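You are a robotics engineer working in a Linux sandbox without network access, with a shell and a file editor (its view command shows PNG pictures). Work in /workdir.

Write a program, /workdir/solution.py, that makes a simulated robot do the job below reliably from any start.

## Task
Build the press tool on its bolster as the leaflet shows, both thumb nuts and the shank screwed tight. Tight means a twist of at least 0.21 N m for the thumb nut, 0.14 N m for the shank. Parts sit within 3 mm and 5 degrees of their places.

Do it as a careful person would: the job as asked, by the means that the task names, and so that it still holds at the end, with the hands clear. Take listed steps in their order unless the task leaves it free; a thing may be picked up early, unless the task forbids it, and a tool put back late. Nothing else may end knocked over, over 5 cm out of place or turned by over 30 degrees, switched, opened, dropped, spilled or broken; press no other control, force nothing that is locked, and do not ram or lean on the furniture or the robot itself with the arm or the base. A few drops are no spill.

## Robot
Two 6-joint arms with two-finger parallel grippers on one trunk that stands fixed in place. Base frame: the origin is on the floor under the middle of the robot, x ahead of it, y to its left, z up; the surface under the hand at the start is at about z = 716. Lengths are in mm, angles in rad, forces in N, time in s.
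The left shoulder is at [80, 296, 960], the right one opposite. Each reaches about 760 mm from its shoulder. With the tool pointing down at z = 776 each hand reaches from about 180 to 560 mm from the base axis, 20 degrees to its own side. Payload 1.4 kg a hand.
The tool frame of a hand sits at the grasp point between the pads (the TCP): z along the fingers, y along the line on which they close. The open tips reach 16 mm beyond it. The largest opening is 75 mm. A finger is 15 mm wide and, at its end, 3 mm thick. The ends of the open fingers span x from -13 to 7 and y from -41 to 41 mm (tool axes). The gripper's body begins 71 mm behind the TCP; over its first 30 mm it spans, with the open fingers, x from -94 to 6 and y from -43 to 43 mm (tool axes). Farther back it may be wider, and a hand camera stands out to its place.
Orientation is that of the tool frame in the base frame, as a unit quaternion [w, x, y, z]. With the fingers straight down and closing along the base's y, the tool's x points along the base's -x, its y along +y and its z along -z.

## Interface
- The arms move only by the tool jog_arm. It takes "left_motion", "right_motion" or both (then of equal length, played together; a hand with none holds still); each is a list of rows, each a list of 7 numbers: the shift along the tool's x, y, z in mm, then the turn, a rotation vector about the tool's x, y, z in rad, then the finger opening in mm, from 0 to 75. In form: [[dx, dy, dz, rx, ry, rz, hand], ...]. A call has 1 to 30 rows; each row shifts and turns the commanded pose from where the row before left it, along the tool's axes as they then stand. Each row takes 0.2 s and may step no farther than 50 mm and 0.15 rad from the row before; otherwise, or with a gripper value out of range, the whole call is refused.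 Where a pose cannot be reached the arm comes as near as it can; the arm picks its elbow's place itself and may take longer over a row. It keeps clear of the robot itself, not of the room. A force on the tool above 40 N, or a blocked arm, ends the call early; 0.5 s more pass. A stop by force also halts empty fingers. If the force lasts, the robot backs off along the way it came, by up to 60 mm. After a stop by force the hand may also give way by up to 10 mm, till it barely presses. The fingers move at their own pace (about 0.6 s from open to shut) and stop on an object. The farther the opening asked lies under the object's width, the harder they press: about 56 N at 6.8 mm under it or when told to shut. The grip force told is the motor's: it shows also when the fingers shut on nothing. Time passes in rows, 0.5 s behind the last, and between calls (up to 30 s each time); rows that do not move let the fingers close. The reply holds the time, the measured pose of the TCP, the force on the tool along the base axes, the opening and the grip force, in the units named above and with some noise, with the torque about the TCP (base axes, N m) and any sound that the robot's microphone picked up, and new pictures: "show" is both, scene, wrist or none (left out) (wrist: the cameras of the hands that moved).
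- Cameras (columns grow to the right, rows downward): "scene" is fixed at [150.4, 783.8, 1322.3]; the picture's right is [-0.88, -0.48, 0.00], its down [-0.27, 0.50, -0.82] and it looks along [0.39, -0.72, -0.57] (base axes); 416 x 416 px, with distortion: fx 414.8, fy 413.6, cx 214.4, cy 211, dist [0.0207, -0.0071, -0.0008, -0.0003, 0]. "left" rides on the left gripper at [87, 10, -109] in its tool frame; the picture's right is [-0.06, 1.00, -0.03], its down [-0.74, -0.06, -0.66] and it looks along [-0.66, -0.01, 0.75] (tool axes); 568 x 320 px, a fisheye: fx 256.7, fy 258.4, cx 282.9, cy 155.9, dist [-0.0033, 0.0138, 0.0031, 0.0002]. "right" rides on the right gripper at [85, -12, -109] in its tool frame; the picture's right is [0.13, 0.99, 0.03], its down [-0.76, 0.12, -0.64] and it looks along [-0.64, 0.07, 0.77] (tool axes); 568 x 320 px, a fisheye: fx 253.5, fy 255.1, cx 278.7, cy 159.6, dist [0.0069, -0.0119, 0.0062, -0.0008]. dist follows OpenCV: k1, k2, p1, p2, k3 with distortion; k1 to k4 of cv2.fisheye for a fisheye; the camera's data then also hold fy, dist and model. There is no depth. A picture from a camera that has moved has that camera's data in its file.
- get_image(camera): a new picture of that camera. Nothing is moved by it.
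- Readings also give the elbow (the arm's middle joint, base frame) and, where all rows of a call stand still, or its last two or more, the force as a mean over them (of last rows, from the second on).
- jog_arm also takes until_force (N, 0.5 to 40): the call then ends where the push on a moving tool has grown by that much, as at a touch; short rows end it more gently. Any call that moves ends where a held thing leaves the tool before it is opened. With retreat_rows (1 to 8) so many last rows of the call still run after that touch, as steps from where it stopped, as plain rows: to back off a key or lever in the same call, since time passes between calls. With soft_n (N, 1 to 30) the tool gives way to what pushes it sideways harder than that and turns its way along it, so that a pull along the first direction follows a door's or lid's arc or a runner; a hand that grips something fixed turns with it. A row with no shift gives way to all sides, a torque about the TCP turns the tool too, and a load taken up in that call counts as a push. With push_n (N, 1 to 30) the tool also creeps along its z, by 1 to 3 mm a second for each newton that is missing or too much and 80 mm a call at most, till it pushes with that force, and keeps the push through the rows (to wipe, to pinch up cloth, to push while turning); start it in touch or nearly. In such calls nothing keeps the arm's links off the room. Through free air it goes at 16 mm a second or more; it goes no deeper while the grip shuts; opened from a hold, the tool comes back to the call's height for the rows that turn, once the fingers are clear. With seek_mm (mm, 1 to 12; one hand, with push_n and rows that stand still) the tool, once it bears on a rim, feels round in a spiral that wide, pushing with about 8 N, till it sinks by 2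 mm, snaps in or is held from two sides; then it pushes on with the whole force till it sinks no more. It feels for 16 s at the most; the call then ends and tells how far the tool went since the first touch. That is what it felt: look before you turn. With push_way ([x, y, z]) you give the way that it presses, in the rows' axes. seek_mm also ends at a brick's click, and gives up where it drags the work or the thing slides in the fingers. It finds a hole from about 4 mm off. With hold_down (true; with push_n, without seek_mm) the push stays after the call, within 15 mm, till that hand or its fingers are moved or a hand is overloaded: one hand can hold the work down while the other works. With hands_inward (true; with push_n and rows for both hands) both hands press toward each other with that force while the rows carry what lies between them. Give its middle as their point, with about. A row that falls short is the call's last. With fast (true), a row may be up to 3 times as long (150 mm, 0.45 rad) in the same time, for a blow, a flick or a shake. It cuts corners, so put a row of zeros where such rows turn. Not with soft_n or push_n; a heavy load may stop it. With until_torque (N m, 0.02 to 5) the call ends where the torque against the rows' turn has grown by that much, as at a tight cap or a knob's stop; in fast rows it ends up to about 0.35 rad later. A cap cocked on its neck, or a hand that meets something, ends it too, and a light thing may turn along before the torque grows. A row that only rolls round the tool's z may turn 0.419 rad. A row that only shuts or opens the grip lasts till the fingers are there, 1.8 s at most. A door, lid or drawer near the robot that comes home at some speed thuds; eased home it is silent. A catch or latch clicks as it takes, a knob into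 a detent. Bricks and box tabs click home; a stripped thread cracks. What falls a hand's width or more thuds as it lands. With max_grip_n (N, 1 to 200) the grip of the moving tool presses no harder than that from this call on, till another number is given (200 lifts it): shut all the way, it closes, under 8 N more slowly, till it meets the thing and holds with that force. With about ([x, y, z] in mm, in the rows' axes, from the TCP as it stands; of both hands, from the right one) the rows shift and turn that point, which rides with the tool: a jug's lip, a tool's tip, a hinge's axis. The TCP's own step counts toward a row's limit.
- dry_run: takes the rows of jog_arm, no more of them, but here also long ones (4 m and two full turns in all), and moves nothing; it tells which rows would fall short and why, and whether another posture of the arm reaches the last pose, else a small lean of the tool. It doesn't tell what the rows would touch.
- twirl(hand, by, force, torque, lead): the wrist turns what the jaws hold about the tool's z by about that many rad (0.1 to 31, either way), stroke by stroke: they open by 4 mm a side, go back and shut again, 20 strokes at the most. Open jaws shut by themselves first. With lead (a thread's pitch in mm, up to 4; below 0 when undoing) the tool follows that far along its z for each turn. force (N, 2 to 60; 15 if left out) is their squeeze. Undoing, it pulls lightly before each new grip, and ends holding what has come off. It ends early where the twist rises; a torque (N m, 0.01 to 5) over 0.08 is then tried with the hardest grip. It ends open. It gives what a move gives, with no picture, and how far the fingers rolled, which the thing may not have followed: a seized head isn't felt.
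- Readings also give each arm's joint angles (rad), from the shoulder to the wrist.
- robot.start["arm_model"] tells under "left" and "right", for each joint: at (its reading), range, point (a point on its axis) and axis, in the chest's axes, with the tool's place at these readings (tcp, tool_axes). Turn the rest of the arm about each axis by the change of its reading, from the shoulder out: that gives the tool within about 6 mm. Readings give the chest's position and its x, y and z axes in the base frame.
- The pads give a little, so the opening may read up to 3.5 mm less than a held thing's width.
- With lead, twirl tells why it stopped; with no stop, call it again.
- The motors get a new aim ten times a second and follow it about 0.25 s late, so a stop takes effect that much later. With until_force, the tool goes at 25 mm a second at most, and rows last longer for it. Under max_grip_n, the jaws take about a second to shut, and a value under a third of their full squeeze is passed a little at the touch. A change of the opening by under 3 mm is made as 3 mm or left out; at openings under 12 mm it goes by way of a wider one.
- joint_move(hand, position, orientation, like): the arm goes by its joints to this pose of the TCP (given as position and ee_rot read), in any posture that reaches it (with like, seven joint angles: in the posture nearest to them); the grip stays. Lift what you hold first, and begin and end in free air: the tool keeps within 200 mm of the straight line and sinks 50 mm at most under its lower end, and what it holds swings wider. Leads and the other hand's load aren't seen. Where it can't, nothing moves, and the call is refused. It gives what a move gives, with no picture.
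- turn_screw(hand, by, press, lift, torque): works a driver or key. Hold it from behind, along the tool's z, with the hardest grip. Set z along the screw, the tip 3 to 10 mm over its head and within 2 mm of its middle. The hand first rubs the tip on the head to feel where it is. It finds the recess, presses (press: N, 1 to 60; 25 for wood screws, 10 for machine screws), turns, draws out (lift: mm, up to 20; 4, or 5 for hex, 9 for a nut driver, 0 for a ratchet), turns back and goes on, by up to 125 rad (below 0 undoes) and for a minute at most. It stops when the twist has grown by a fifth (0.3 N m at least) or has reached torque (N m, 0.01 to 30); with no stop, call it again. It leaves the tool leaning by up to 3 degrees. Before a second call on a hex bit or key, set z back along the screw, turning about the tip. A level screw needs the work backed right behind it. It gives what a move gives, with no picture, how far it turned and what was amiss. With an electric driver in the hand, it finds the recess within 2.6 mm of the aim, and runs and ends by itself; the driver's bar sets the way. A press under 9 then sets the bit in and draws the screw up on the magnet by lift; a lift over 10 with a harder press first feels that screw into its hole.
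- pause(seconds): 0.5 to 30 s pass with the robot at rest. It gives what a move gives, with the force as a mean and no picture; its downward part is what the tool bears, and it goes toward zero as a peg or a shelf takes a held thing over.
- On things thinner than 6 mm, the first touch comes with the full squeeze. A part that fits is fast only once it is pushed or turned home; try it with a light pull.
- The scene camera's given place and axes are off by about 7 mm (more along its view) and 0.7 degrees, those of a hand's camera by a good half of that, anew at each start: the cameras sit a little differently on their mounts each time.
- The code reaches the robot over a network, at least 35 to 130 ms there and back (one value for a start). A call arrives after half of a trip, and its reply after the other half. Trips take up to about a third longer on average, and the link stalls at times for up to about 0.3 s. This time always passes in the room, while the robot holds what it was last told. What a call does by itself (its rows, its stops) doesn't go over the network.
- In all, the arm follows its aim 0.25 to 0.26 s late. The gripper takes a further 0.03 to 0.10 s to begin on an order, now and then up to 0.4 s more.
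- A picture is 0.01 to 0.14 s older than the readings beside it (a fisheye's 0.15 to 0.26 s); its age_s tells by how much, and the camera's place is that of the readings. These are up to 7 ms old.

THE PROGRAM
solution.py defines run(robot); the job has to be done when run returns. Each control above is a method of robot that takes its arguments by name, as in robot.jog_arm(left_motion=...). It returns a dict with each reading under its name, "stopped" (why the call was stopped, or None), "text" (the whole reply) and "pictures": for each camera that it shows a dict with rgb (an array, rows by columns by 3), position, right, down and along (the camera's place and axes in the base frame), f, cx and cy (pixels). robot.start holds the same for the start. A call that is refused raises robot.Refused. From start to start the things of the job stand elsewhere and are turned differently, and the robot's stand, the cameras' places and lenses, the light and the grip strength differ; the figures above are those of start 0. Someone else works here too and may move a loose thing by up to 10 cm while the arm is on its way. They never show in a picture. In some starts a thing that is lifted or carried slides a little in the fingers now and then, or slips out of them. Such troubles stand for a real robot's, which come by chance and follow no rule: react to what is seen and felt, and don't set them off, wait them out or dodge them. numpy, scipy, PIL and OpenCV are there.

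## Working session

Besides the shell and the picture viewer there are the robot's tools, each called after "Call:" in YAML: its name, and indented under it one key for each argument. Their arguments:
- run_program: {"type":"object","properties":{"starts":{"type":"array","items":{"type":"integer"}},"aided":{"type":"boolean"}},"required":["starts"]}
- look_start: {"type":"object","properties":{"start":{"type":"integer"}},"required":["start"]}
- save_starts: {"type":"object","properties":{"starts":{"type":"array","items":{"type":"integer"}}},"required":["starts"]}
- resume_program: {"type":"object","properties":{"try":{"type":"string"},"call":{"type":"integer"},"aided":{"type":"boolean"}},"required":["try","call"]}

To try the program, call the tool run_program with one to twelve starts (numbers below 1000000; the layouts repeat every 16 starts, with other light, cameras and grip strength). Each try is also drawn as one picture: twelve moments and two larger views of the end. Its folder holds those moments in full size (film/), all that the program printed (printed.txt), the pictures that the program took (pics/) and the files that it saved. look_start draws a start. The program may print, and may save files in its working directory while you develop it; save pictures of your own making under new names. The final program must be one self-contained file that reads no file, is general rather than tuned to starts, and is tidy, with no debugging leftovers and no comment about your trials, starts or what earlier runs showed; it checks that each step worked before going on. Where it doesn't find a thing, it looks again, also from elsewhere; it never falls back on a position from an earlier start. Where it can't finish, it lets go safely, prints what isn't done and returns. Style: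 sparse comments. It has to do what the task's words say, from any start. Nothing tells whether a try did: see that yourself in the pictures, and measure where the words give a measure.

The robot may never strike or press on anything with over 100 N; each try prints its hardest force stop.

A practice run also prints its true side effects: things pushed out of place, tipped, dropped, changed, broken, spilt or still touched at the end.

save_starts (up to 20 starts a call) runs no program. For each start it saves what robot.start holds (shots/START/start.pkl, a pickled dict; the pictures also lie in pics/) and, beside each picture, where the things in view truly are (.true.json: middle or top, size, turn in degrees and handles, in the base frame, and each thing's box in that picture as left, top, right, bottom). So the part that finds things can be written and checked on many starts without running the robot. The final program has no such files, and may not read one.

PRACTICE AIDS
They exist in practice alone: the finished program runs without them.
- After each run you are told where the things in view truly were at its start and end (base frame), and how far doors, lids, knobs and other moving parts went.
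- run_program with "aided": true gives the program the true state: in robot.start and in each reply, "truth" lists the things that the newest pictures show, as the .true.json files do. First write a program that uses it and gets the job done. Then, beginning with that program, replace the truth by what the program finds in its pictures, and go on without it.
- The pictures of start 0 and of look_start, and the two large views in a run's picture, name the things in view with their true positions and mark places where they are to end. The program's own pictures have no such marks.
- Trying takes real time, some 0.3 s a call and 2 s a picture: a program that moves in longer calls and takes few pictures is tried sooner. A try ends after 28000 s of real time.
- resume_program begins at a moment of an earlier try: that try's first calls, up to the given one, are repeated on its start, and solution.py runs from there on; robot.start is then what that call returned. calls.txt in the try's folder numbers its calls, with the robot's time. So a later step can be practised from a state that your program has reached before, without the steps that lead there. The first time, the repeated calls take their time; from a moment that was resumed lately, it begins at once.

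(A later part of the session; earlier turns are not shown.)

```bash
cd /workdir && cat src/k_job.py src/g_arm.py
```

```text
# ---------------------------------------------------------------- the job

# Tool poses of the left hand for the survey: x, y, z, yaw, tilt, side lean. The right hand mirrors them.
SURVEY = [(250, 420, 165, 0.3, -0.5, 0), (260, 230, 165, -0.2, -0.5, 0.15), (270, 40, 155, -0.1, -0.45, -0.1),
          (390, 0, 155, -1.4, -0.05, 0.1), (470, 70, 155, 0.4, 0, -0.1), (400, 170, 180, -0.4, -0.2, 0),
          (390, 330, 155, 0.9, -0.2, 0.2), (270, 560, 160, 1.0, -0.3, 0), (380, 480, 165, 0, -0.2, -0.1),
          (480, 520, 160, 0.7, 0.2, 0), (510, 400, 155, -0.7, -0.05, 0), (520, 220, 155, 0.1, 0.1, 0.1),
          (470, 50, 160, -0.5, 0.15, 0), (380, 120, 160, 0.8, 0, 0)]

# Rounds of a search: turn of the hand, first and last of the survey's poses, radius searched, evidence asked.
SEARCHES = [(0, 0, 4, 150, 0.32), (0, 4, 10, 280, 0.28), (0, 10, None, np.inf, 0.22), (0.6, 0, None, np.inf, 0.14)]

# The leaflet's steps: the plate that gives the place, places along it, levels of the seat and of the openings,
# free slide, push, whether to stir, and the thread (length, pitch, twist in N m) that takes it on from there.
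Thread = namedtuple("Thread", "length pitch twist")
Step = namedtuple("Step", "name base places level mouths slack force stir thread", defaults=[False, None])
STEPS = [Step("dowel", "bolster", (-DOWEL_X, DOWEL_X), 4, [22], 0, 18),
         Step("die plate", "bolster", (0,), 22, [62], 0, 18),
         Step("spacer", "bolster", (-DOWEL_X, DOWEL_X), 36, [62], 12, 12),
         Step("stripper plate", "bolster", (0,), 46, [62], 0, 18),
         Step("pillar", "bolster", (-PILLAR_X, PILLAR_X), 4, [22], 0, 18),
         Step("spring", "bolster", (-PILLAR_X, PILLAR_X), 22, [104], 20, 6),
         Step("bush", "bolster", (-PILLAR_X, PILLAR_X), 66, [104], 15, 18),
         Step("punch plate", "bolster", (0,), 72, [104, 88], 0, 18),
         Step("thin punch", "punch plate", (-PUNCH_X, PUNCH_X), -24, [14], 0, 12, True),
         Step("thick punch", "punch plate", (0,), -24, [14], 0, 12, True),
         Step("head plate", "punch plate", (0,), 24, [48, 30], 0, 18),
         Step("thumb nut", "punch plate", (-DOWEL_X, DOWEL_X), 43.5, [48], 0, 6, thread=Thread(7.5, 1.25, 0.21)),
         Step("shank", "head plate", (0,), 8, [12], 0, 6, thread=Thread(6, 1.5, 0.14))]


class Builder:
    def __init__(self, robot):
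        self.arms = [Arm(robot, side) for side in ("left", "right")]
        self.arms[0].partner, self.arms[1].partner = self.arms[::-1]
        self.bench, self.stop, self.snags = None, None, 0
        self.tasks = []
        for step in STEPS:
            self.tasks += [("fit", step, x) for x in step.places]
            self.tasks += [("tighten", step, x) for x in step.places[::-1] + step.places[1:] if step.thread]

    @property
    def holder(self):
        return next((arm for arm in self.arms if arm.held), None)

    def survey_poses(self, arm, turn=0.0):
        poses = [frame([x, arm.sign * y, z], tool_axes(arm.sign * yaw + turn, tilt, arm.sign * side))
                 for x, y, z, yaw, tilt, side in SURVEY]
        return [T for T in poses if arm.leeway(arm.postures(T)) > 0.03]

    def survey(self):
        """Calibrates both arms and finds the parts."""
        def visit(arm, T, rest):
            try:
                arm.follow([arm.solve(T)], rest)
            except Trouble:
                arm.sync()

        visit(self.arms[1], self.arms[1].parking, 0)
        shots = []
        for arm in self.arms:
            taken, fingers = [], []
            for n, T in enumerate(self.survey_poses(arm)):
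                arm.opening = 0
                visit(arm, T, 2)
                taken.append((arm.picture(), arm, arm.q, arm.command - arm.q, 0))
                if n in (1, 5):
                    fingers.append((taken[-1][0], 0))
                    for gap in (75, 35):
                        arm.grip(gap)
                        fingers.append((arm.picture(), arm.gap))
            visit(arm, arm.parking, 0)
            arm.fit_mount(fingers)
            shots += [Shot(*state) for state in taken]
        self.bench = Bench(shots)
        for least, any_face in ((0.24, False), (0.2, True)):
            self.bench.find(shots, least, any_face)
        self.search("bolster")
        self.bench.built = self.bench.named("bolster")
        note("SURVEY", self.bench.size, self.bench.missing())
        dump("survey", (self, shots))

    def posts(self, near, turn=0.0):
        """(arm, pose) for the free poses of the survey, those with the best view of a place first."""
        def cost(post):
            arm, spots = post[0], carry(inv(post[1]), near + 50 * spokes(6))
            rays = carry(inv(arm.mount), spots)
            hidden = np.any([solid.hides(arm.mount[:3, 3], spots) for solid in arm.hand(0)], 0)
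            return np.mean(norm(rays) + 400 * (hidden | (abs(rays[:, :2]) > rays[:, 2:] * [1.4, 0.6]).any(1)))

        free = [(arm, T) for arm in self.arms if not arm.held for T in self.survey_poses(arm, turn)
                if clearance(self.bench, arm, T, 0) > 12]
        return sorted(free, key=cost)

    def tour(self, posts):
        shots = []
        for arm, T in sorted(posts, key=lambda post: (post[0].parked, post[0].side)):
            make_room(self.bench, arm)
            arm.opening = 0
            try:
                travel(self.bench, arm, T)
                shots.append(look(self.bench, arm))
            except Trouble:
                arm.sync()
        return shots

    def search(self, name):
        """If such a part is missing, looks for it: near where it was last, then all over, then from other sides."""
        bench, shots = self.bench, []
        near = bench.missed[-1].centre * [1, 1, 0] if bench.missed else 450 * X
        for turn, first, last, radius, least in SEARCHES:
            if name in bench.missing():
                area = norm(CELLS - near) < radius
                shots += self.tour(self.posts(near, turn)[first:last])
                for _, part in bench.candidates(name, [shot.without(bench.parts) for shot in shots], True, area)[:1]:
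                    shots += self.tour(self.posts(part.centre, -0.5)[:3])
                bench.find(shots, least, True, area)
                note("SEARCH", name, near, len(shots), [(p.centre, p.T[2, 2]) for p in bench.named(name)])
                dump("search", (shots, bench))
        if name in bench.missing():
            raise Failure(f"a {name} is nowhere to be seen")

    def shoved(self, group):
        """Looks whether the rack or the bolster was moved with all that it carries, and follows it."""
        before = group[0].T
        shots = self.tour(self.posts(group[0].centre)[:4])
        if self.bench.settle(group, shots, 112) > 0.55 and norm((group[0].T - before)[:3, 3]) > 3:
            return True
        move_all(group, before @ inv(group[0].T))
        return False

    def move(self, part, goal):
        """Moves the part one leg toward its goal, or what is in its way aside."""
        bench = self.bench
        if not self.holder:
            note("PLAN", part.name, part.centre)
            stops = next(filter(None, next_moves(bench, self.arms, part, goal)), None)
            if not stops:
                raise Failure(f"no hand can bring the {part.name} to its place")
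            if isinstance(stops, Drag):
                return drag(bench, *stops)
            self.stop, self.snags = stops[1], 0
            pick(bench, stops[0])
        arm = self.holder
        if self.stop.square:
            onward = arm.held.name == part.name and self.snags < 2
            stops = plan(bench, self.arms, arm.held, goal) if onward else plan_aside(bench, self.arms, arm.held)
            self.stop = stops[1] if stops else self.stop
        Hold(bench, arm).put(self.stop)
        if self.stop.seat is goal:
            height_left(bench, arm, self.stop.part, goal, 0.14)

    def fit(self, step, goal):
        """Works on bringing a part into its seat; True once it has been seen there."""
        bench = self.bench
        self.search(step.name)
        part = min(set(bench.named(step.name)) - set(bench.built), key=lambda p: norm((p.T - goal.T)[:3, 3]))
        if self.holder or not goal.holds(part):
            self.move(part, goal)
            return False
        if step.thread:
            # One nut alone would tip the head plate, so the first stops just short of it.
            last = all(p in bench.built or p is part for p in bench.named(step.name))
            Screwing(bench, self.arms, part, goal, step.thread).run_down(-0.4 if last else 0.3)
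        elif part.shape.round:
            part.put(goal.T)
        bench.built.append(part)
        return True

    def tighten(self, step, goal):
        part = min(self.bench.named(step.name), key=lambda p: norm((p.T - goal.T)[:3, 3]))
        Screwing(self.bench, self.arms, part, goal, step.thread).tighten()
        return True

    def recover(self, setback):
        """Frees the hands after a setback, and sees to a part that has gone astray."""
        bench = self.bench
        self.snags += 1
        for arm in self.arms:
            if not arm.synced:
                arm.send([], 4)
                arm.sync()
            if arm.slipped:
                part, seat = arm.held, self.stop.seat
                part.put(arm.pose @ arm.grasp)
                release(arm, part.shape.width + 9)
                if seat.mouths and norm((part.T - seat.T)[:2, 3]) < 12:
                    height_left(bench, arm, part, seat, 0.2)
                else:
                    bench.forget(part)
            elif not arm.held and arm.opening == 0 and arm.gap > 3:
                release(arm, arm.gap + 12)
        if isinstance(setback, Lost):
            part = setback.part
            if (bench.loose(part) or not self.shoved(bench.group(part))) and part not in bench.built:
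                bench.forget(part)
        if self.holder:
            make_room(bench, self.holder)

    def persist(self, action):
        """Repeats an action until it tells that it is done."""
        setback = None
        for _ in range(14):
            try:
                if setback:
                    self.recover(setback)
                    setback = None
                if action():
                    return
            except (Trouble, ValueError, cv2.error) as trouble:
                note("TROUBLE", trouble, "" if isinstance(trouble, Trouble) else traceback.format_exc())
                print(f"Trying again: {trouble}.")
                setback = trouble
        raise Failure("too many tries came to nothing")

    def build(self):
        while self.tasks:
            action, step, x = self.tasks[0]
            dump("state_" + action + "_" + step.name, self)
            self.persist(partial(getattr(self, action), step, self.seat(step, x)))
            self.tasks.pop(0)
        dump("state_end", self)

    def seat(self, step, x):
        size, body = self.bench.size, sorted(self.bench.built, key=lambda p: p.name != step.base)
        mouths = [(mouth - step.level) * size for mouth in step.mouths]
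        return Seat(frame(np.array([x, 0, step.level]) * size), body, mouths, step.slack, step.force, step.stir)

    def retire(self):
        """Lets go of what is held, on the bench if it can, and takes the hands away."""
        with suppress(Trouble):
            self.recover(None)
            if self.holder:
                stops = self.stop.square and plan_aside(self.bench, self.arms, self.holder.held)
                Hold(self.bench, self.holder).put(stops[1] if stops else self.stop)
        for arm in self.arms * 2:
            with suppress(Trouble):
                if arm.held:
                    release(arm, arm.gap + 12)
                park(self.bench, arm)


def run(robot):
    builder = Builder(robot)
    try:
        builder.survey()
        builder.build()
        print("The press tool is built and screwed tight.")
    except (Failure, Trouble, robot.Refused) as reason:
        left = dict.fromkeys(f"{action} {step.name}" for action, step, _ in builder.tasks)
        print(f"Stopped: {reason}. Not done: {', '.join(left)}.")
    if builder.bench:
        builder.retire()
# ---------------------------------------------------------------- moving an arm

ROW_SHIFT, ROW_TURN = 45.0, 0.142
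APPROACH = np.array([1, 1, 1, -1, 1, 1])  # the way in which each joint comes to rest
IDLE = APPROACH * [0.6, 0.2, 0, 0.3, 0.5, 0.5]  # share of the friction that keeps the gears on one flank
RUN_UP = 0.013
SCATTER = np.array([1.2, 2.5, 4.5, 2.2, 1.5, 2.0]) * 1e-3

# A joint's lead by: friction, friction under weight, weight, load, and local errors forward and back.
LEAD_MEAN = np.array([[8.3, 9.2, 8, 14.4, 15.5, 15], [1.7, 1.95, 1.7, 1.7, 1.7, 1.7], [0, -0.55, -0.45, -1.3, -5, 0],
                      [1] * 6, [0] * 6, [0] * 6]).T
LEAD_SPREAD = np.array([[2.5] * 6, [0.3] * 6, [0.3, 0.3, 0.4, 3, 3, 1], [0.3] * 6,
                        [1, 3, 3, 2, 1.5, 1.5], [1, 6, 4, 2, 1.5, 1.5]]).T


def tool_axes(yaw, tilt=0.0, side=0.0):
    """Fingers down with the camera opposite yaw; tilt leans the fingertips toward yaw."""
    return rot(yaw * Z) @ rot(-tilt * Y) @ rot(side * X) @ np.diag([-1.0, 1, -1])


class Arm(ArmModel):
    """Drives an arm by its joints, commanding each ahead of its goal by its friction and load."""

    def __init__(self, robot, side):
        super().__init__(side, robot.start)
        self.robot, self.sign = robot, 1 if side == "left" else -1
        self.command, self.synced = self.zero.copy(), True
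        self.way = np.zeros(6)
        self.habit, self.habit_cov = LEAD_MEAN.copy(), LEAD_SPREAD[..., None] ** 2 * np.eye(6)
        self.held, self.grasp, self.load = None, np.eye(4), 0.0
        self.partner, self.parking = None, frame([200, 500 * self.sign, 230], tool_axes(0.9 * self.sign))
        self.berths = {"other arm": 45, "body": 25}
        self.read(robot.start)
        self.opening = min(self.gap, 75)

    def read(self, reply):
        q = np.array(reply[self.side + "_joint angles"])[JOINTS]
        told = frame(reply[self.side + "_position"] - BENCH_HEIGHT * Z, quat_matrix(reply[self.side + "_ee_rot"]))
        T, J, _ = self.chain(q)
        scale = np.array([10, 10, 10, 1e3, 1e3, 1e3])
        J = J * scale[:, None]
        self.q = q + solve(J.T @ J + 1e6 * np.eye(6), J.T @ (offset(T, told) * scale))
        self.gap = reply[self.side + "_finger_gap"]
        self.twist = reply[self.side + "_torque"][2]

    @property
    def pose(self):
        return self.true_pose(self.q, self.command - self.q)

    @property
    def parked(self):
        return norm(offset(self.pose, self.parking)[:3]) < 60

    @property
    def slipped(self):
        return self.held and self.gap < self.held.shape.width - 3.5

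    def rates(self):
        """How the held part, or else the tool, moves with each joint."""
        T, J, _ = self.chain(self.q)
        return np.vstack([J[:3] + cross(J[3:].T, T[:3, :3] @ self.grasp[:3, 3]).T, J[3:]])

    def rows_to(self, command, pace):
        step = offset(self.chain(self.command)[0], self.chain(command)[0]) / pace
        for count in itertools.count(2 + int(max(norm(step[:3]) / ROW_SHIFT, norm(step[3:]) / ROW_TURN))):
            poses = [self.chain(q)[0] for q in np.linspace(self.command, command, count)]
            steps = np.array([[*D[:3, 3], *rotvec(D)] for D in (inv(a) @ b for a, b in zip(poses, poses[1:]))])
            if norm(steps[:, :3]).max() < 49 * pace and norm(steps[:, 3:]).max() < 0.148 * pace:
                self.command = command
                return steps.tolist()

    def send(self, commands, rest=0, wait=0, **options):
        low = np.maximum(self.limits[0] + 0.01, [-9, -9, STRAIGHT_ELBOW + 0.12, -9, -9, -9])
        pace, still = 2.2 if options.get("fast") else 1, [[0.0] * 6]
        steps = [step for command in commands for step in self.rows_to(command.clip(low, self.limits[1] - 0.01), pace)]
        rows = [step + [float(self.opening)] for step in still * wait + steps + still * rest]
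        for k in range(0, len(rows), 30):
            reply = self.robot.jog_arm(**{self.side + "_motion": rows[k:k + 30]}, **options)
            self.read(reply)
            if reply["stopped"] or "out of reach" in reply["text"]:
                self.command, self.synced = self.q.copy(), False
                for arm, obstacle in itertools.product((self, self.partner), self.berths):
                    arm.berths[obstacle] += 6 * (obstacle in reply["text"])
                raise Trouble(f"the {self.side} arm was stopped: {reply['stopped'] or 'out of reach'}")

    def sync(self):
        """Eases the joints by an absolute command, which ends any drift of the rows. Needs free air."""
        command = self.q + self.lead(self.q, IDLE)
        T = self.chain(command)[0]
        half = rotvec(T) / 2
        try:
            self.read(self.robot.joint_move(hand=self.side, position=(T[:3, 3] + BENCH_HEIGHT * Z).tolist(),
                                            orientation=[np.cos(norm(half)), *np.sin(norm(half)) * unit(half)],
                                            like=np.insert(command, 2, 0).tolist()))
            self.command, self.synced = command, True
        except self.robot.Refused:
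            note("!! refused", sys.exc_info()[1])
            self.ease()

    def lead_terms(self, q, way):
        weight, load = self.weight(q), 1e3 * self.load * self.chain(q)[1][2] / STIFFNESS
        return 1e-3 * np.array([way, way * abs(weight), weight, load, (1 + way) / 2, (1 - way) / 2]).T

    def lead(self, q, way):
        """How far ahead to command joints that go this way (-1 to 1)."""
        return (self.habit * self.lead_terms(q, way)).sum(1)

    def learn(self, way, goal):
        """Kalman update of the leads from how far the joints came to rest from their goal."""
        terms = self.lead_terms(goal, way) * ((way != 0) | (abs(goal - self.q) > 2.5 * SCATTER))[:, None]
        spread = np.einsum("jab,jb->ja", self.habit_cov, terms)
        gain = spread / ((spread * terms).sum(1) + SCATTER ** 2)[:, None]
        self.habit += gain * (goal - self.q).clip(-5 * SCATTER, 5 * SCATTER)[:, None]
        self.habit_cov -= gain[:, :, None] * spread[:, None]
        self.habit_cov[:, 4:, 4:] += 0.03 * LEAD_SPREAD[:, 4:, None] ** 2 * np.eye(2)

    def follow(self, path, rest=0, **options):
        commands = []
        for a, b in zip([self.q, *path], path):
            self.way = np.clip(self.way + (b - a) / 0.002, -1, 1)
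            commands.append(b + self.lead(b, self.way))
        if norm(path[-1] - self.q) > 0.3:
            self.habit[:, 4:] = self.habit_cov[:, 4:] = self.habit_cov[:, :, 4:] = 0
            self.habit_cov[:, 4:, 4:] = LEAD_SPREAD[:, 4:, None] ** 2 * np.eye(2)
        self.send(commands, rest, **options)

    def line(self, A, B, step):
        """Joint angles along the straight way from pose A to pose B."""
        move = offset(A, B)
        shares = np.linspace(0, 1, int(max(norm(move[:3]), 150 * norm(move[3:])) / step) + 2)[1:]
        return [self.solve(nudged(A, t * move[:3], t * move[3:])) for t in shares]

    def ease(self):
        self.send([self.q + self.lead(self.q, IDLE)])

    def trim(self, need):
        """Turns some joints by small angles, each with a run-up so that it slides to its goal."""
        moving, goal = need != 0, self.q + need
        back = APPROACH * np.minimum(APPROACH * need - RUN_UP, 0) * moving
        start = self.q + back
        commands = [start + self.lead(start, np.where(back, -APPROACH, IDLE))] * 2 * int(back.any())
        if back[1]:
            self.send(commands[:1])
            self.learn(np.sign(back), start)
            commands, goal[1] = [], max(goal[1], self.q[1])
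        lead = self.lead(goal, np.where(moving, APPROACH, IDLE))
        commands += [0.3 * start + 0.7 * goal + lead] + [goal + lead] * 3
        self.way = np.where(moving, APPROACH, self.way)
        self.send(commands + [goal + self.lead(goal, IDLE)])
        self.learn(APPROACH * moving, goal)
        note("    trim", (need * 1e3).round(), "left", ((goal - self.q) * 1e3).round())

    def reach(self, T, within, above=0.0, tries=6, turn=0.015):
        """Brings the tool to T, judged at the held part's foot; with above, to where a dip ends at T.

        The tolerance widens with the tries. Returns how far above or beside T something stops it, if anything does.
        """
        habit, gaps = (self.habit.copy(), self.habit_cov.copy()), [np.zeros(2)] * 2
        for attempt in range(2 * tries + 1):
            rates, weigh = self.rates(), np.diag(1 / np.array([*within, 0.018, 0.018, turn]))
            miss = offset(self.pose @ self.grasp, T @ self.grasp) + above * rates[:, 1] / rates[2, 1]
            gaps.append(np.array([-miss[2], norm(miss[:2])]))
            if any(np.min(gaps[-3:], 0) > np.maximum([1.25 * within[2] + 1.5, within[0] + 4], [0.6, 0.7] * gaps[-3])):
                self.habit, self.habit_cov = habit
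                note("!! held up", np.array(gaps[2:])[:, 0], np.array(gaps[2:])[:, 1])
                return max(gaps[-1])
            if above:
                weigh[:2, 2] = -weigh[:2, :2] @ rates[:2, 1] / rates[2, 1]
            miss, rates = weigh @ miss, weigh @ rates
            note("    reach", attempt, miss[:3] * within, miss[3:], norm(miss))
            if norm(miss) < max(1.25, 2.3 * attempt / tries) or attempt == 2 * tries:
                return 0.0
            choices = []
            for joints in np.array(list(itertools.product((0, 1), repeat=6)))[1:]:
                need = solve((rates * joints).T @ (rates * joints) + 50 * np.eye(6), (rates * joints).T @ miss)
                choices.append((norm(miss - rates @ need) ** 2 + ((rates * joints * SCATTER) ** 2).sum(), need * joints))
            self.trim(min(choices, key=lambda choice: choice[0])[1].clip(-0.12, 0.12))

    def dip(self, depth, force):
        """Lowers the tool by the shoulder alone, whose path friction cannot bend, and then presses."""
        rates, held = self.rates(), self.command.copy()
        shoulder = np.eye(6)[1]
        held[1] = (self.q + self.lead(self.q, APPROACH))[1]
        commands = [held - shoulder * d / rates[2, 1] for d in np.linspace(2, depth + 2, 2 + int(depth / 4))]
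        self.send(commands + [commands[-1] - share * force * rates[2] / STIFFNESS for share in (0, 0.6, 1)])

    def grip(self, opening):
        self.opening = min(opening, 75)
        self.send([], 1, max_grip_n=200)

    def picture(self):
        return self.robot.get_image(camera=self.side)["pictures"][self.side]

    def shoot(self):
        other, T = self.partner, self.partner.pose
        other_hand = [solid.at(T) for solid in other.hand(other.gap) + other.camera if not other.parked]
        return Shot(self.picture(), self, self.q, self.command - self.q, self.gap, other_hand)
```

```bash
cd /workdir && cat build.py && python build.py final && wc solution.py && awk 'length > 120 {print FILENAME": "FNR": "length}' solution.py | wc -l && awk 'length > 120 {print FNR": "$0}' solution.py && python exp/lint.py; cat exp/ed.py
```

```text
"""build.py [final | experiment.py [state.pkl]]"""
import sys, glob, re, base64, zlib
text = ''.join(open(f).read() for f in sorted(glob.glob('/workdir/src/[a-y]_*.py')))
if sys.argv[1:] == ['final']:
    text = re.sub(r'(?m)^ *(note|dump)\(.*\n', '', text).rstrip() + '\n'
    text = re.sub(r'DEV\.\w+ = ', '', text)
    assert 'DEV' not in text
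else:
    text += '\n\n' + open('/workdir/src/z_dev.py').read()
    if len(sys.argv) > 2:
        text += f"\nSTATE = zlib.decompress(base64.b64decode({base64.b64encode(zlib.compress(open(sys.argv[2], 'rb').read()))!r}))\n"
        text += f"DEV.calls = {int(sys.argv[2].split('/')[-1][:4])}\n"
    if len(sys.argv) > 1:
        text += '\n' + open(sys.argv[1]).read()
compile(text, 'solution.py', 'exec')
open('/workdir/solution.py', 'w').write(text)
print(len(text.splitlines()), 'lines', len(text), 'bytes')
2407 lines 124582 bytes
  2407  15873 124582 solution.py
26
211:                 "gleam": warm & ((purity > usual_purity + 0.1) | (abs(hue - usual_hue) > 9) | (norm(self.grain) > 0.45)),
348: HAND_BALLS = np.array([[-49, 0, -158, 24], [-39, 0, -112, 38], [-74, 18, -75, 24], [-74, -18, -75, 24], [-10, 22, -69, 18],
487:                 lambda x: [(view, *outline(gap, guess, x), lambda y, gap=gap: outline(gap, guess, y)[0]) for view, gap in views],
703:     "bush": Kind(2, "gold", [], row((0, 22.6, 5.5, 19.5), (0, 17.5, 19.5, 24), (0, 30.2, 0, 5.5)), row((0, 16.2, 0, 24)), 0.7),
752:                              for sign, items in ((1, self.rounds), (-1, self.bores)) for *_, diameter, bottom, top in items))
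976:         fits = [fit_pose([part], nearest_views(shots, part.centre, 8), [], ON_BENCH + [0.04], reaches=(4, 3, 2, 1.5, 1.5))
1019:                      + cv2.filter2D(wood, -1, before / before.sum(), borderType=cv2.BORDER_CONSTANT)) - CELLS[..., 0] / 2000
1047:                    for jump in corners(steps, steps, [0]) for turn in turns for lift, slope in (LEANS if ledge else LEANS[:1])]
1099:                 if 1 < diameter - width < 3 and all(norm(p.centre[:2] - (rack.T @ pose)[:2, 3]) > 15 for p in self.parts):
1131:         return self.leaflet.distance(part.centre) > 0 and all(part.gap_to(p) > -overlap for p in self.parts if p not in hosts)
1139:             np.roll(tops[name].clip(0, 0.6), -(rot(yaw * Z) @ p / CELL).round().astype(int)[:2], (0, 1)) for name, p in slots))
1331:                 choices.append((norm(miss - rates @ need) ** 2 + ((rates * joints * SCATTER) ** 2).sum(), need * joints))
1432:         up, down = ([raised(arm, q, z) for z in np.arange(level, arm.true_pose(q)[2, 3] + 1, -25)] + [q] for q in (arm.q, goal))
1449:     """A tool pose from which an arm sees, from the side, the part that the other holds; work lists that one's postures."""
1462:             costs.append(distance / 100 + 4 * hidden - 2.5 * min(abs(way @ hand[:3, 1]), 0.75) + abs(aside) + 0.3 * abs(turn))
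1515:     axes = np.array([[tool_axes(yaw + turn, tilt) for turn in (0, np.pi)] for yaw in yaws for tilt in np.linspace(-0.9, 0.9, 13)])
1616:                 cell = np.unravel_index(np.argmax(room - 0.15 * norm(CELLS - [330, y, 0]) - 99 * (room < 14)), room.shape)
1650:             return min(min(clearance(scene, arm, pose, 0), links_room(scene, arm, q)) for pose, q in zip(poses, postures))
1655:             return [p for p in others if p not in fixed and min(room(bench.only([p])), 8) < min(room(bench.only([])), 8)]
1670:         axes = [tool_axes(heading(out), tilt) @ rot(roll * Z) for tilt in np.arange(0.7, 1.35, 0.02) for roll in (-1.5, 1.5)]
1738:         spread = [0.2 + 0.5 * depth, 0.3, 0.7 * depth, 0.004, (0.1 + 0.6 * depth) / lever, 0.008 * (not part.shape.round)]
1818:         self.spin = frame(R=rot((heading(across) - np.pi / 2 if self.part.shape.round else np.pi * (across[1] < 0)) * Z))
1868:             if arm.reach(self.tool(seat, aim), (0.5, 0.5, 3.5), above=5.5, tries=5, turn=0.03 if self.part.shape.round else 0.004):
1885:             path = arm.line(self.tool(seat, height * Z), self.tool(seat, max(goal - 2, height - (8 if force else 20)) * Z), 2.5)
1929:     return [shot for shot, share in zip(shots, shares) if max(bench.align(shot, [base], WOBBLE), share) > 0.45 or shot.arm is arm]
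2061:         self.tools, self.arm, _ = max(sweeps, key=lambda sweep: len(sweep[0]) - 12 * sweep[2] - 99 * (len(sweep[0]) < 3))
find_leaflet 1009 {'self'}
survey_poses 2208 {'self'}
attrs set()
globals set()
methods ['fit']
undefined set()
import glob
def sub(key,*pairs):
    f=glob.glob(f'/workdir/src/{key}_*.py')[0];s=open(f).read()
    for a,b in zip(pairs[::2],pairs[1::2]):
        if '…' in a:
            p,q=a.split('…');assert s.count(p)==1,(s.count(p),p);i=s.index(p);j=s.index(q,i+len(p)) if q else len(s)
            s=s[:i]+b+s[j:]
        else:
            assert s.count(a)==1,(s.count(a),a);s=s.replace(a,b)
    open(f,'w').write(s)
```

```bash
cd /workdir && for n in 211 348 487 703 752 976 1019 1047 1099 1131 1139 1331 1432 1449 1462 1515 1616 1650 1655 1670 2061; do echo "--- $n"; sed -n "$((n-2)),$((n+1))p" solution.py; done
```

```text
--- 211
        return {"wood": wood,
                "gold": warm,
                "gleam": warm & ((purity > usual_purity + 0.1) | (abs(hue - usual_hue) > 9) | (norm(self.grain) > 0.45)),
                "grey": (purity < 0.15) & (light > 0.45),
--- 348
LINK_BALLS = np.array([[1, 0.5, 0, 45], [1, 0.75, 0, 45], [2, 0, 0, 51], [2, 0.17, 45, 45], [2, 0.34, 43, 46],
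                       [2, 0.5, 37, 40], [2, 0.67, 24, 40], [2, 0.84, 17, 47], [3, 0, -4, 54], [3, 1, 27, 40]])
HAND_BALLS = np.array([[-49, 0, -158, 24], [-39, 0, -112, 38], [-74, 18, -75, 24], [-74, -18, -75, 24], [-10, 22, -69, 18],
                       [-10, -22, -69, 18], [-34, 0, -34, 17], [-6, 0, -28, 17], [1, 0, 12, 5], [47, 0, -126, 4]])
--- 487
        def fit(guess):
            x, share = fit_outlines(
                lambda x: [(view, *outline(gap, guess, x), lambda y, gap=gap: outline(gap, guess, y)[0]) for view, gap in views],
                [4, 3, 4, 0.005, 0.005, 0.005, 0.3], (14, 10, 7, 5, 3, 2, 2, 1.5))
--- 703
    "head plate": Kind(1, "black", [(100, 48, 0, 12)], [], row((DOWEL_X, 8.9, 0, 12), (0, 10.1, 0, 12))),
    "spring": Kind(2, "green", [], row((0, 27, 0, 44)), row((0, 18.8, 0, 43)), 1.5),
    "bush": Kind(2, "gold", [], row((0, 22.6, 5.5, 19.5), (0, 17.5, 19.5, 24), (0, 30.2, 0, 5.5)), row((0, 16.2, 0, 24)), 0.7),
    "spacer": Kind(2, "gold", [], row((0, 22, 0, 10)), row((0, 10.6, 0, 10)), 0.8),
--- 752
        self.volume = (sum(length * width * (top - bottom) for length, width, bottom, top in self.blocks)
                       + sum(sign * np.pi / 4 * diameter ** 2 * (top - bottom)
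                             for sign, items in ((1, self.rounds), (-1, self.bores)) for *_, diameter, bottom, top in items))

--- 976
        self.margin = ndimage.distance_transform_edt(top) * CELL
        plates = [part for name in list(KINDS)[:5] for _, part in self.candidates(name, shots)[:1]]
        fits = [fit_pose([part], nearest_views(shots, part.centre, 8), [], ON_BENCH + [0.04], reaches=(4, 3, 2, 1.5, 1.5))
                for part in plates]
--- 1019
            behind, before = (shape.distance(around @ rot(yaw * Z) + d * X) < 0 for d in (-20, 20))
            merit = (cv2.filter2D(paper - wood, -1, behind / behind.sum(), borderType=cv2.BORDER_CONSTANT)
                     + cv2.filter2D(wood, -1, before / before.sum(), borderType=cv2.BORDER_CONSTANT)) - CELLS[..., 0] / 2000
            if merit.max() > best[0]:
--- 1047
        motions = [nudged(np.eye(4), jump, turn * Z, centre)
                   @ nudged(np.eye(4), lift * ledge * Z, slope * cross(Z, parts[0].T[:3, 2]), centre)
                   for jump in corners(steps, steps, [0]) for turn in turns for lift, slope in (LEANS if ledge else LEANS[:1])]
        tried = [best_shift([p.at(motion @ p.T) for p in parts], views, others, min(radius, 16)) for motion in motions]
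--- 1099
                depth = min(length, top - floor)
                pose = frame([x, y, top - depth])
                if 1 < diameter - width < 3 and all(norm(p.centre[:2] - (rack.T @ pose)[:2, 3]) > 15 for p in self.parts):
                    yield rack, pose, depth
--- 1131
        hosts = [rack for rack, pose, _ in self.holes(part.shape) if norm(offset(rack.T @ pose, part.T)[:3]) < 4]
        hosts += self.built * self.doubts(part)
        return self.leaflet.distance(part.centre) > 0 and all(part.gap_to(p) > -overlap for p in self.parts if p not in hosts)

--- 1139
                for name, p in slots[1:3]}
        heights, chosen = best_yaws(np.arange(0, 2 * np.pi, 0.04), lambda yaw: sum(
            np.roll(tops[name].clip(0, 0.6), -(rot(yaw * Z) @ p / CELL).round().astype(int)[:2], (0, 1)) for name, p in slots))
        for cell in peaks(heights * (self.margin > 35), 12, 0.5):
--- 1331
            for joints in np.array(list(itertools.product((0, 1), repeat=6)))[1:]:
                need = solve((rates * joints).T @ (rates * joints) + 50 * np.eye(6), (rates * joints).T @ miss)
                choices.append((norm(miss - rates @ need) ** 2 + ((rates * joints * SCATTER) ** 2).sum(), need * joints))
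            self.trim(min(choices, key=lambda choice: choice[0])[1].clip(-0.12, 0.12))
--- 1432
    best = 3, None
    for level in np.arange(low, high + 190, 20):
        up, down = ([raised(arm, q, z) for z in np.arange(level, arm.true_pose(q)[2, 3] + 1, -25)] + [q] for q in (arm.q, goal))
        length = abs((down[0] - up[0]) * [500, 330, 330, 200, 200, 130]).max() + 1
--- 1449

def lookout(bench, arm, part, work):
    """A tool pose from which an arm sees, from the side, the part that the other holds; work lists that one's postures."""
    worker, hand, foot = arm.partner, arm.partner.pose, part.T[:3, 3] - part.shape.sag * Z
--- 1462
            R = tool_axes(bearing + aside, tilt - slope)
            poses.append(frame(foot - distance * way - R @ arm.mount[:3, 3], R))
            costs.append(distance / 100 + 4 * hidden - 2.5 * min(abs(way @ hand[:3, 1]), 0.75) + abs(aside) + 0.3 * abs(turn))
    postures = arm.postures(np.array(poses))
--- 1515
    """Tool poses that take a plate or a lying part aslant or by its ends: only good for moving it on the bench."""
    yaws = heading(T[:3, 2 * shape.round]) + np.array((-0.55, -0.3, 0.3, 0.55) + (1.2, 1.57, 1.94) * shape.round)
    axes = np.array([[tool_axes(yaw + turn, tilt) for turn in (0, np.pi)] for yaw in yaws for tilt in np.linspace(-0.9, 0.9, 13)])
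    middle = carry(T, (shape.height if shape.round else shape.blocks[0, 3]) / 2 * Z)
--- 1616
            room = cv2.erode(free.astype(np.float32), footprint)
            for y in (-260, -110, 0, 110, 260):
                cell = np.unravel_index(np.argmax(room - 0.15 * norm(CELLS - [330, y, 0]) - 99 * (room < 14)), room.shape)
                if room[cell] >= 14:
--- 1650
    def blockers(T):
        def room(scene):
            return min(min(clearance(scene, arm, pose, 0), links_room(scene, arm, q)) for pose, q in zip(poses, postures))

--- 1655
        postures = arm.postures(poses)
        if arm.leeway(postures).min() > 0.06 and room(bench.only(fixed)) > 1:
            return [p for p in others if p not in fixed and min(room(bench.only([p])), 8) < min(room(bench.only([])), 8)]

--- 1670
        rim = max(part.skin, key=lambda point: point @ (3 * Z - unit(shift)))
        rim = part.centre * [1, 1, 0] + (rim - part.centre) @ unit(shift) * unit(shift) + rim[2] * Z
        axes = [tool_axes(heading(out), tilt) @ rot(roll * Z) for tilt in np.arange(0.7, 1.35, 0.02) for roll in (-1.5, 1.5)]
        poses = [frame(rim + 4 * Z - (TIP - 4) * R[:, 2], R) for R in axes]
--- 2061
        sweeps = [(self.sweep(arm, poses), arm, pitch) for arm in arms
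                  for pitch, poses in zip(PITCHES, square_grasps(part.shape, self.seat.T)) if 0.15 < pitch < 0.9]
        self.tools, self.arm, _ = max(sweeps, key=lambda sweep: len(sweep[0]) - 12 * sweep[2] - 99 * (len(sweep[0]) < 3))
        if len(self.tools) < 3:
```

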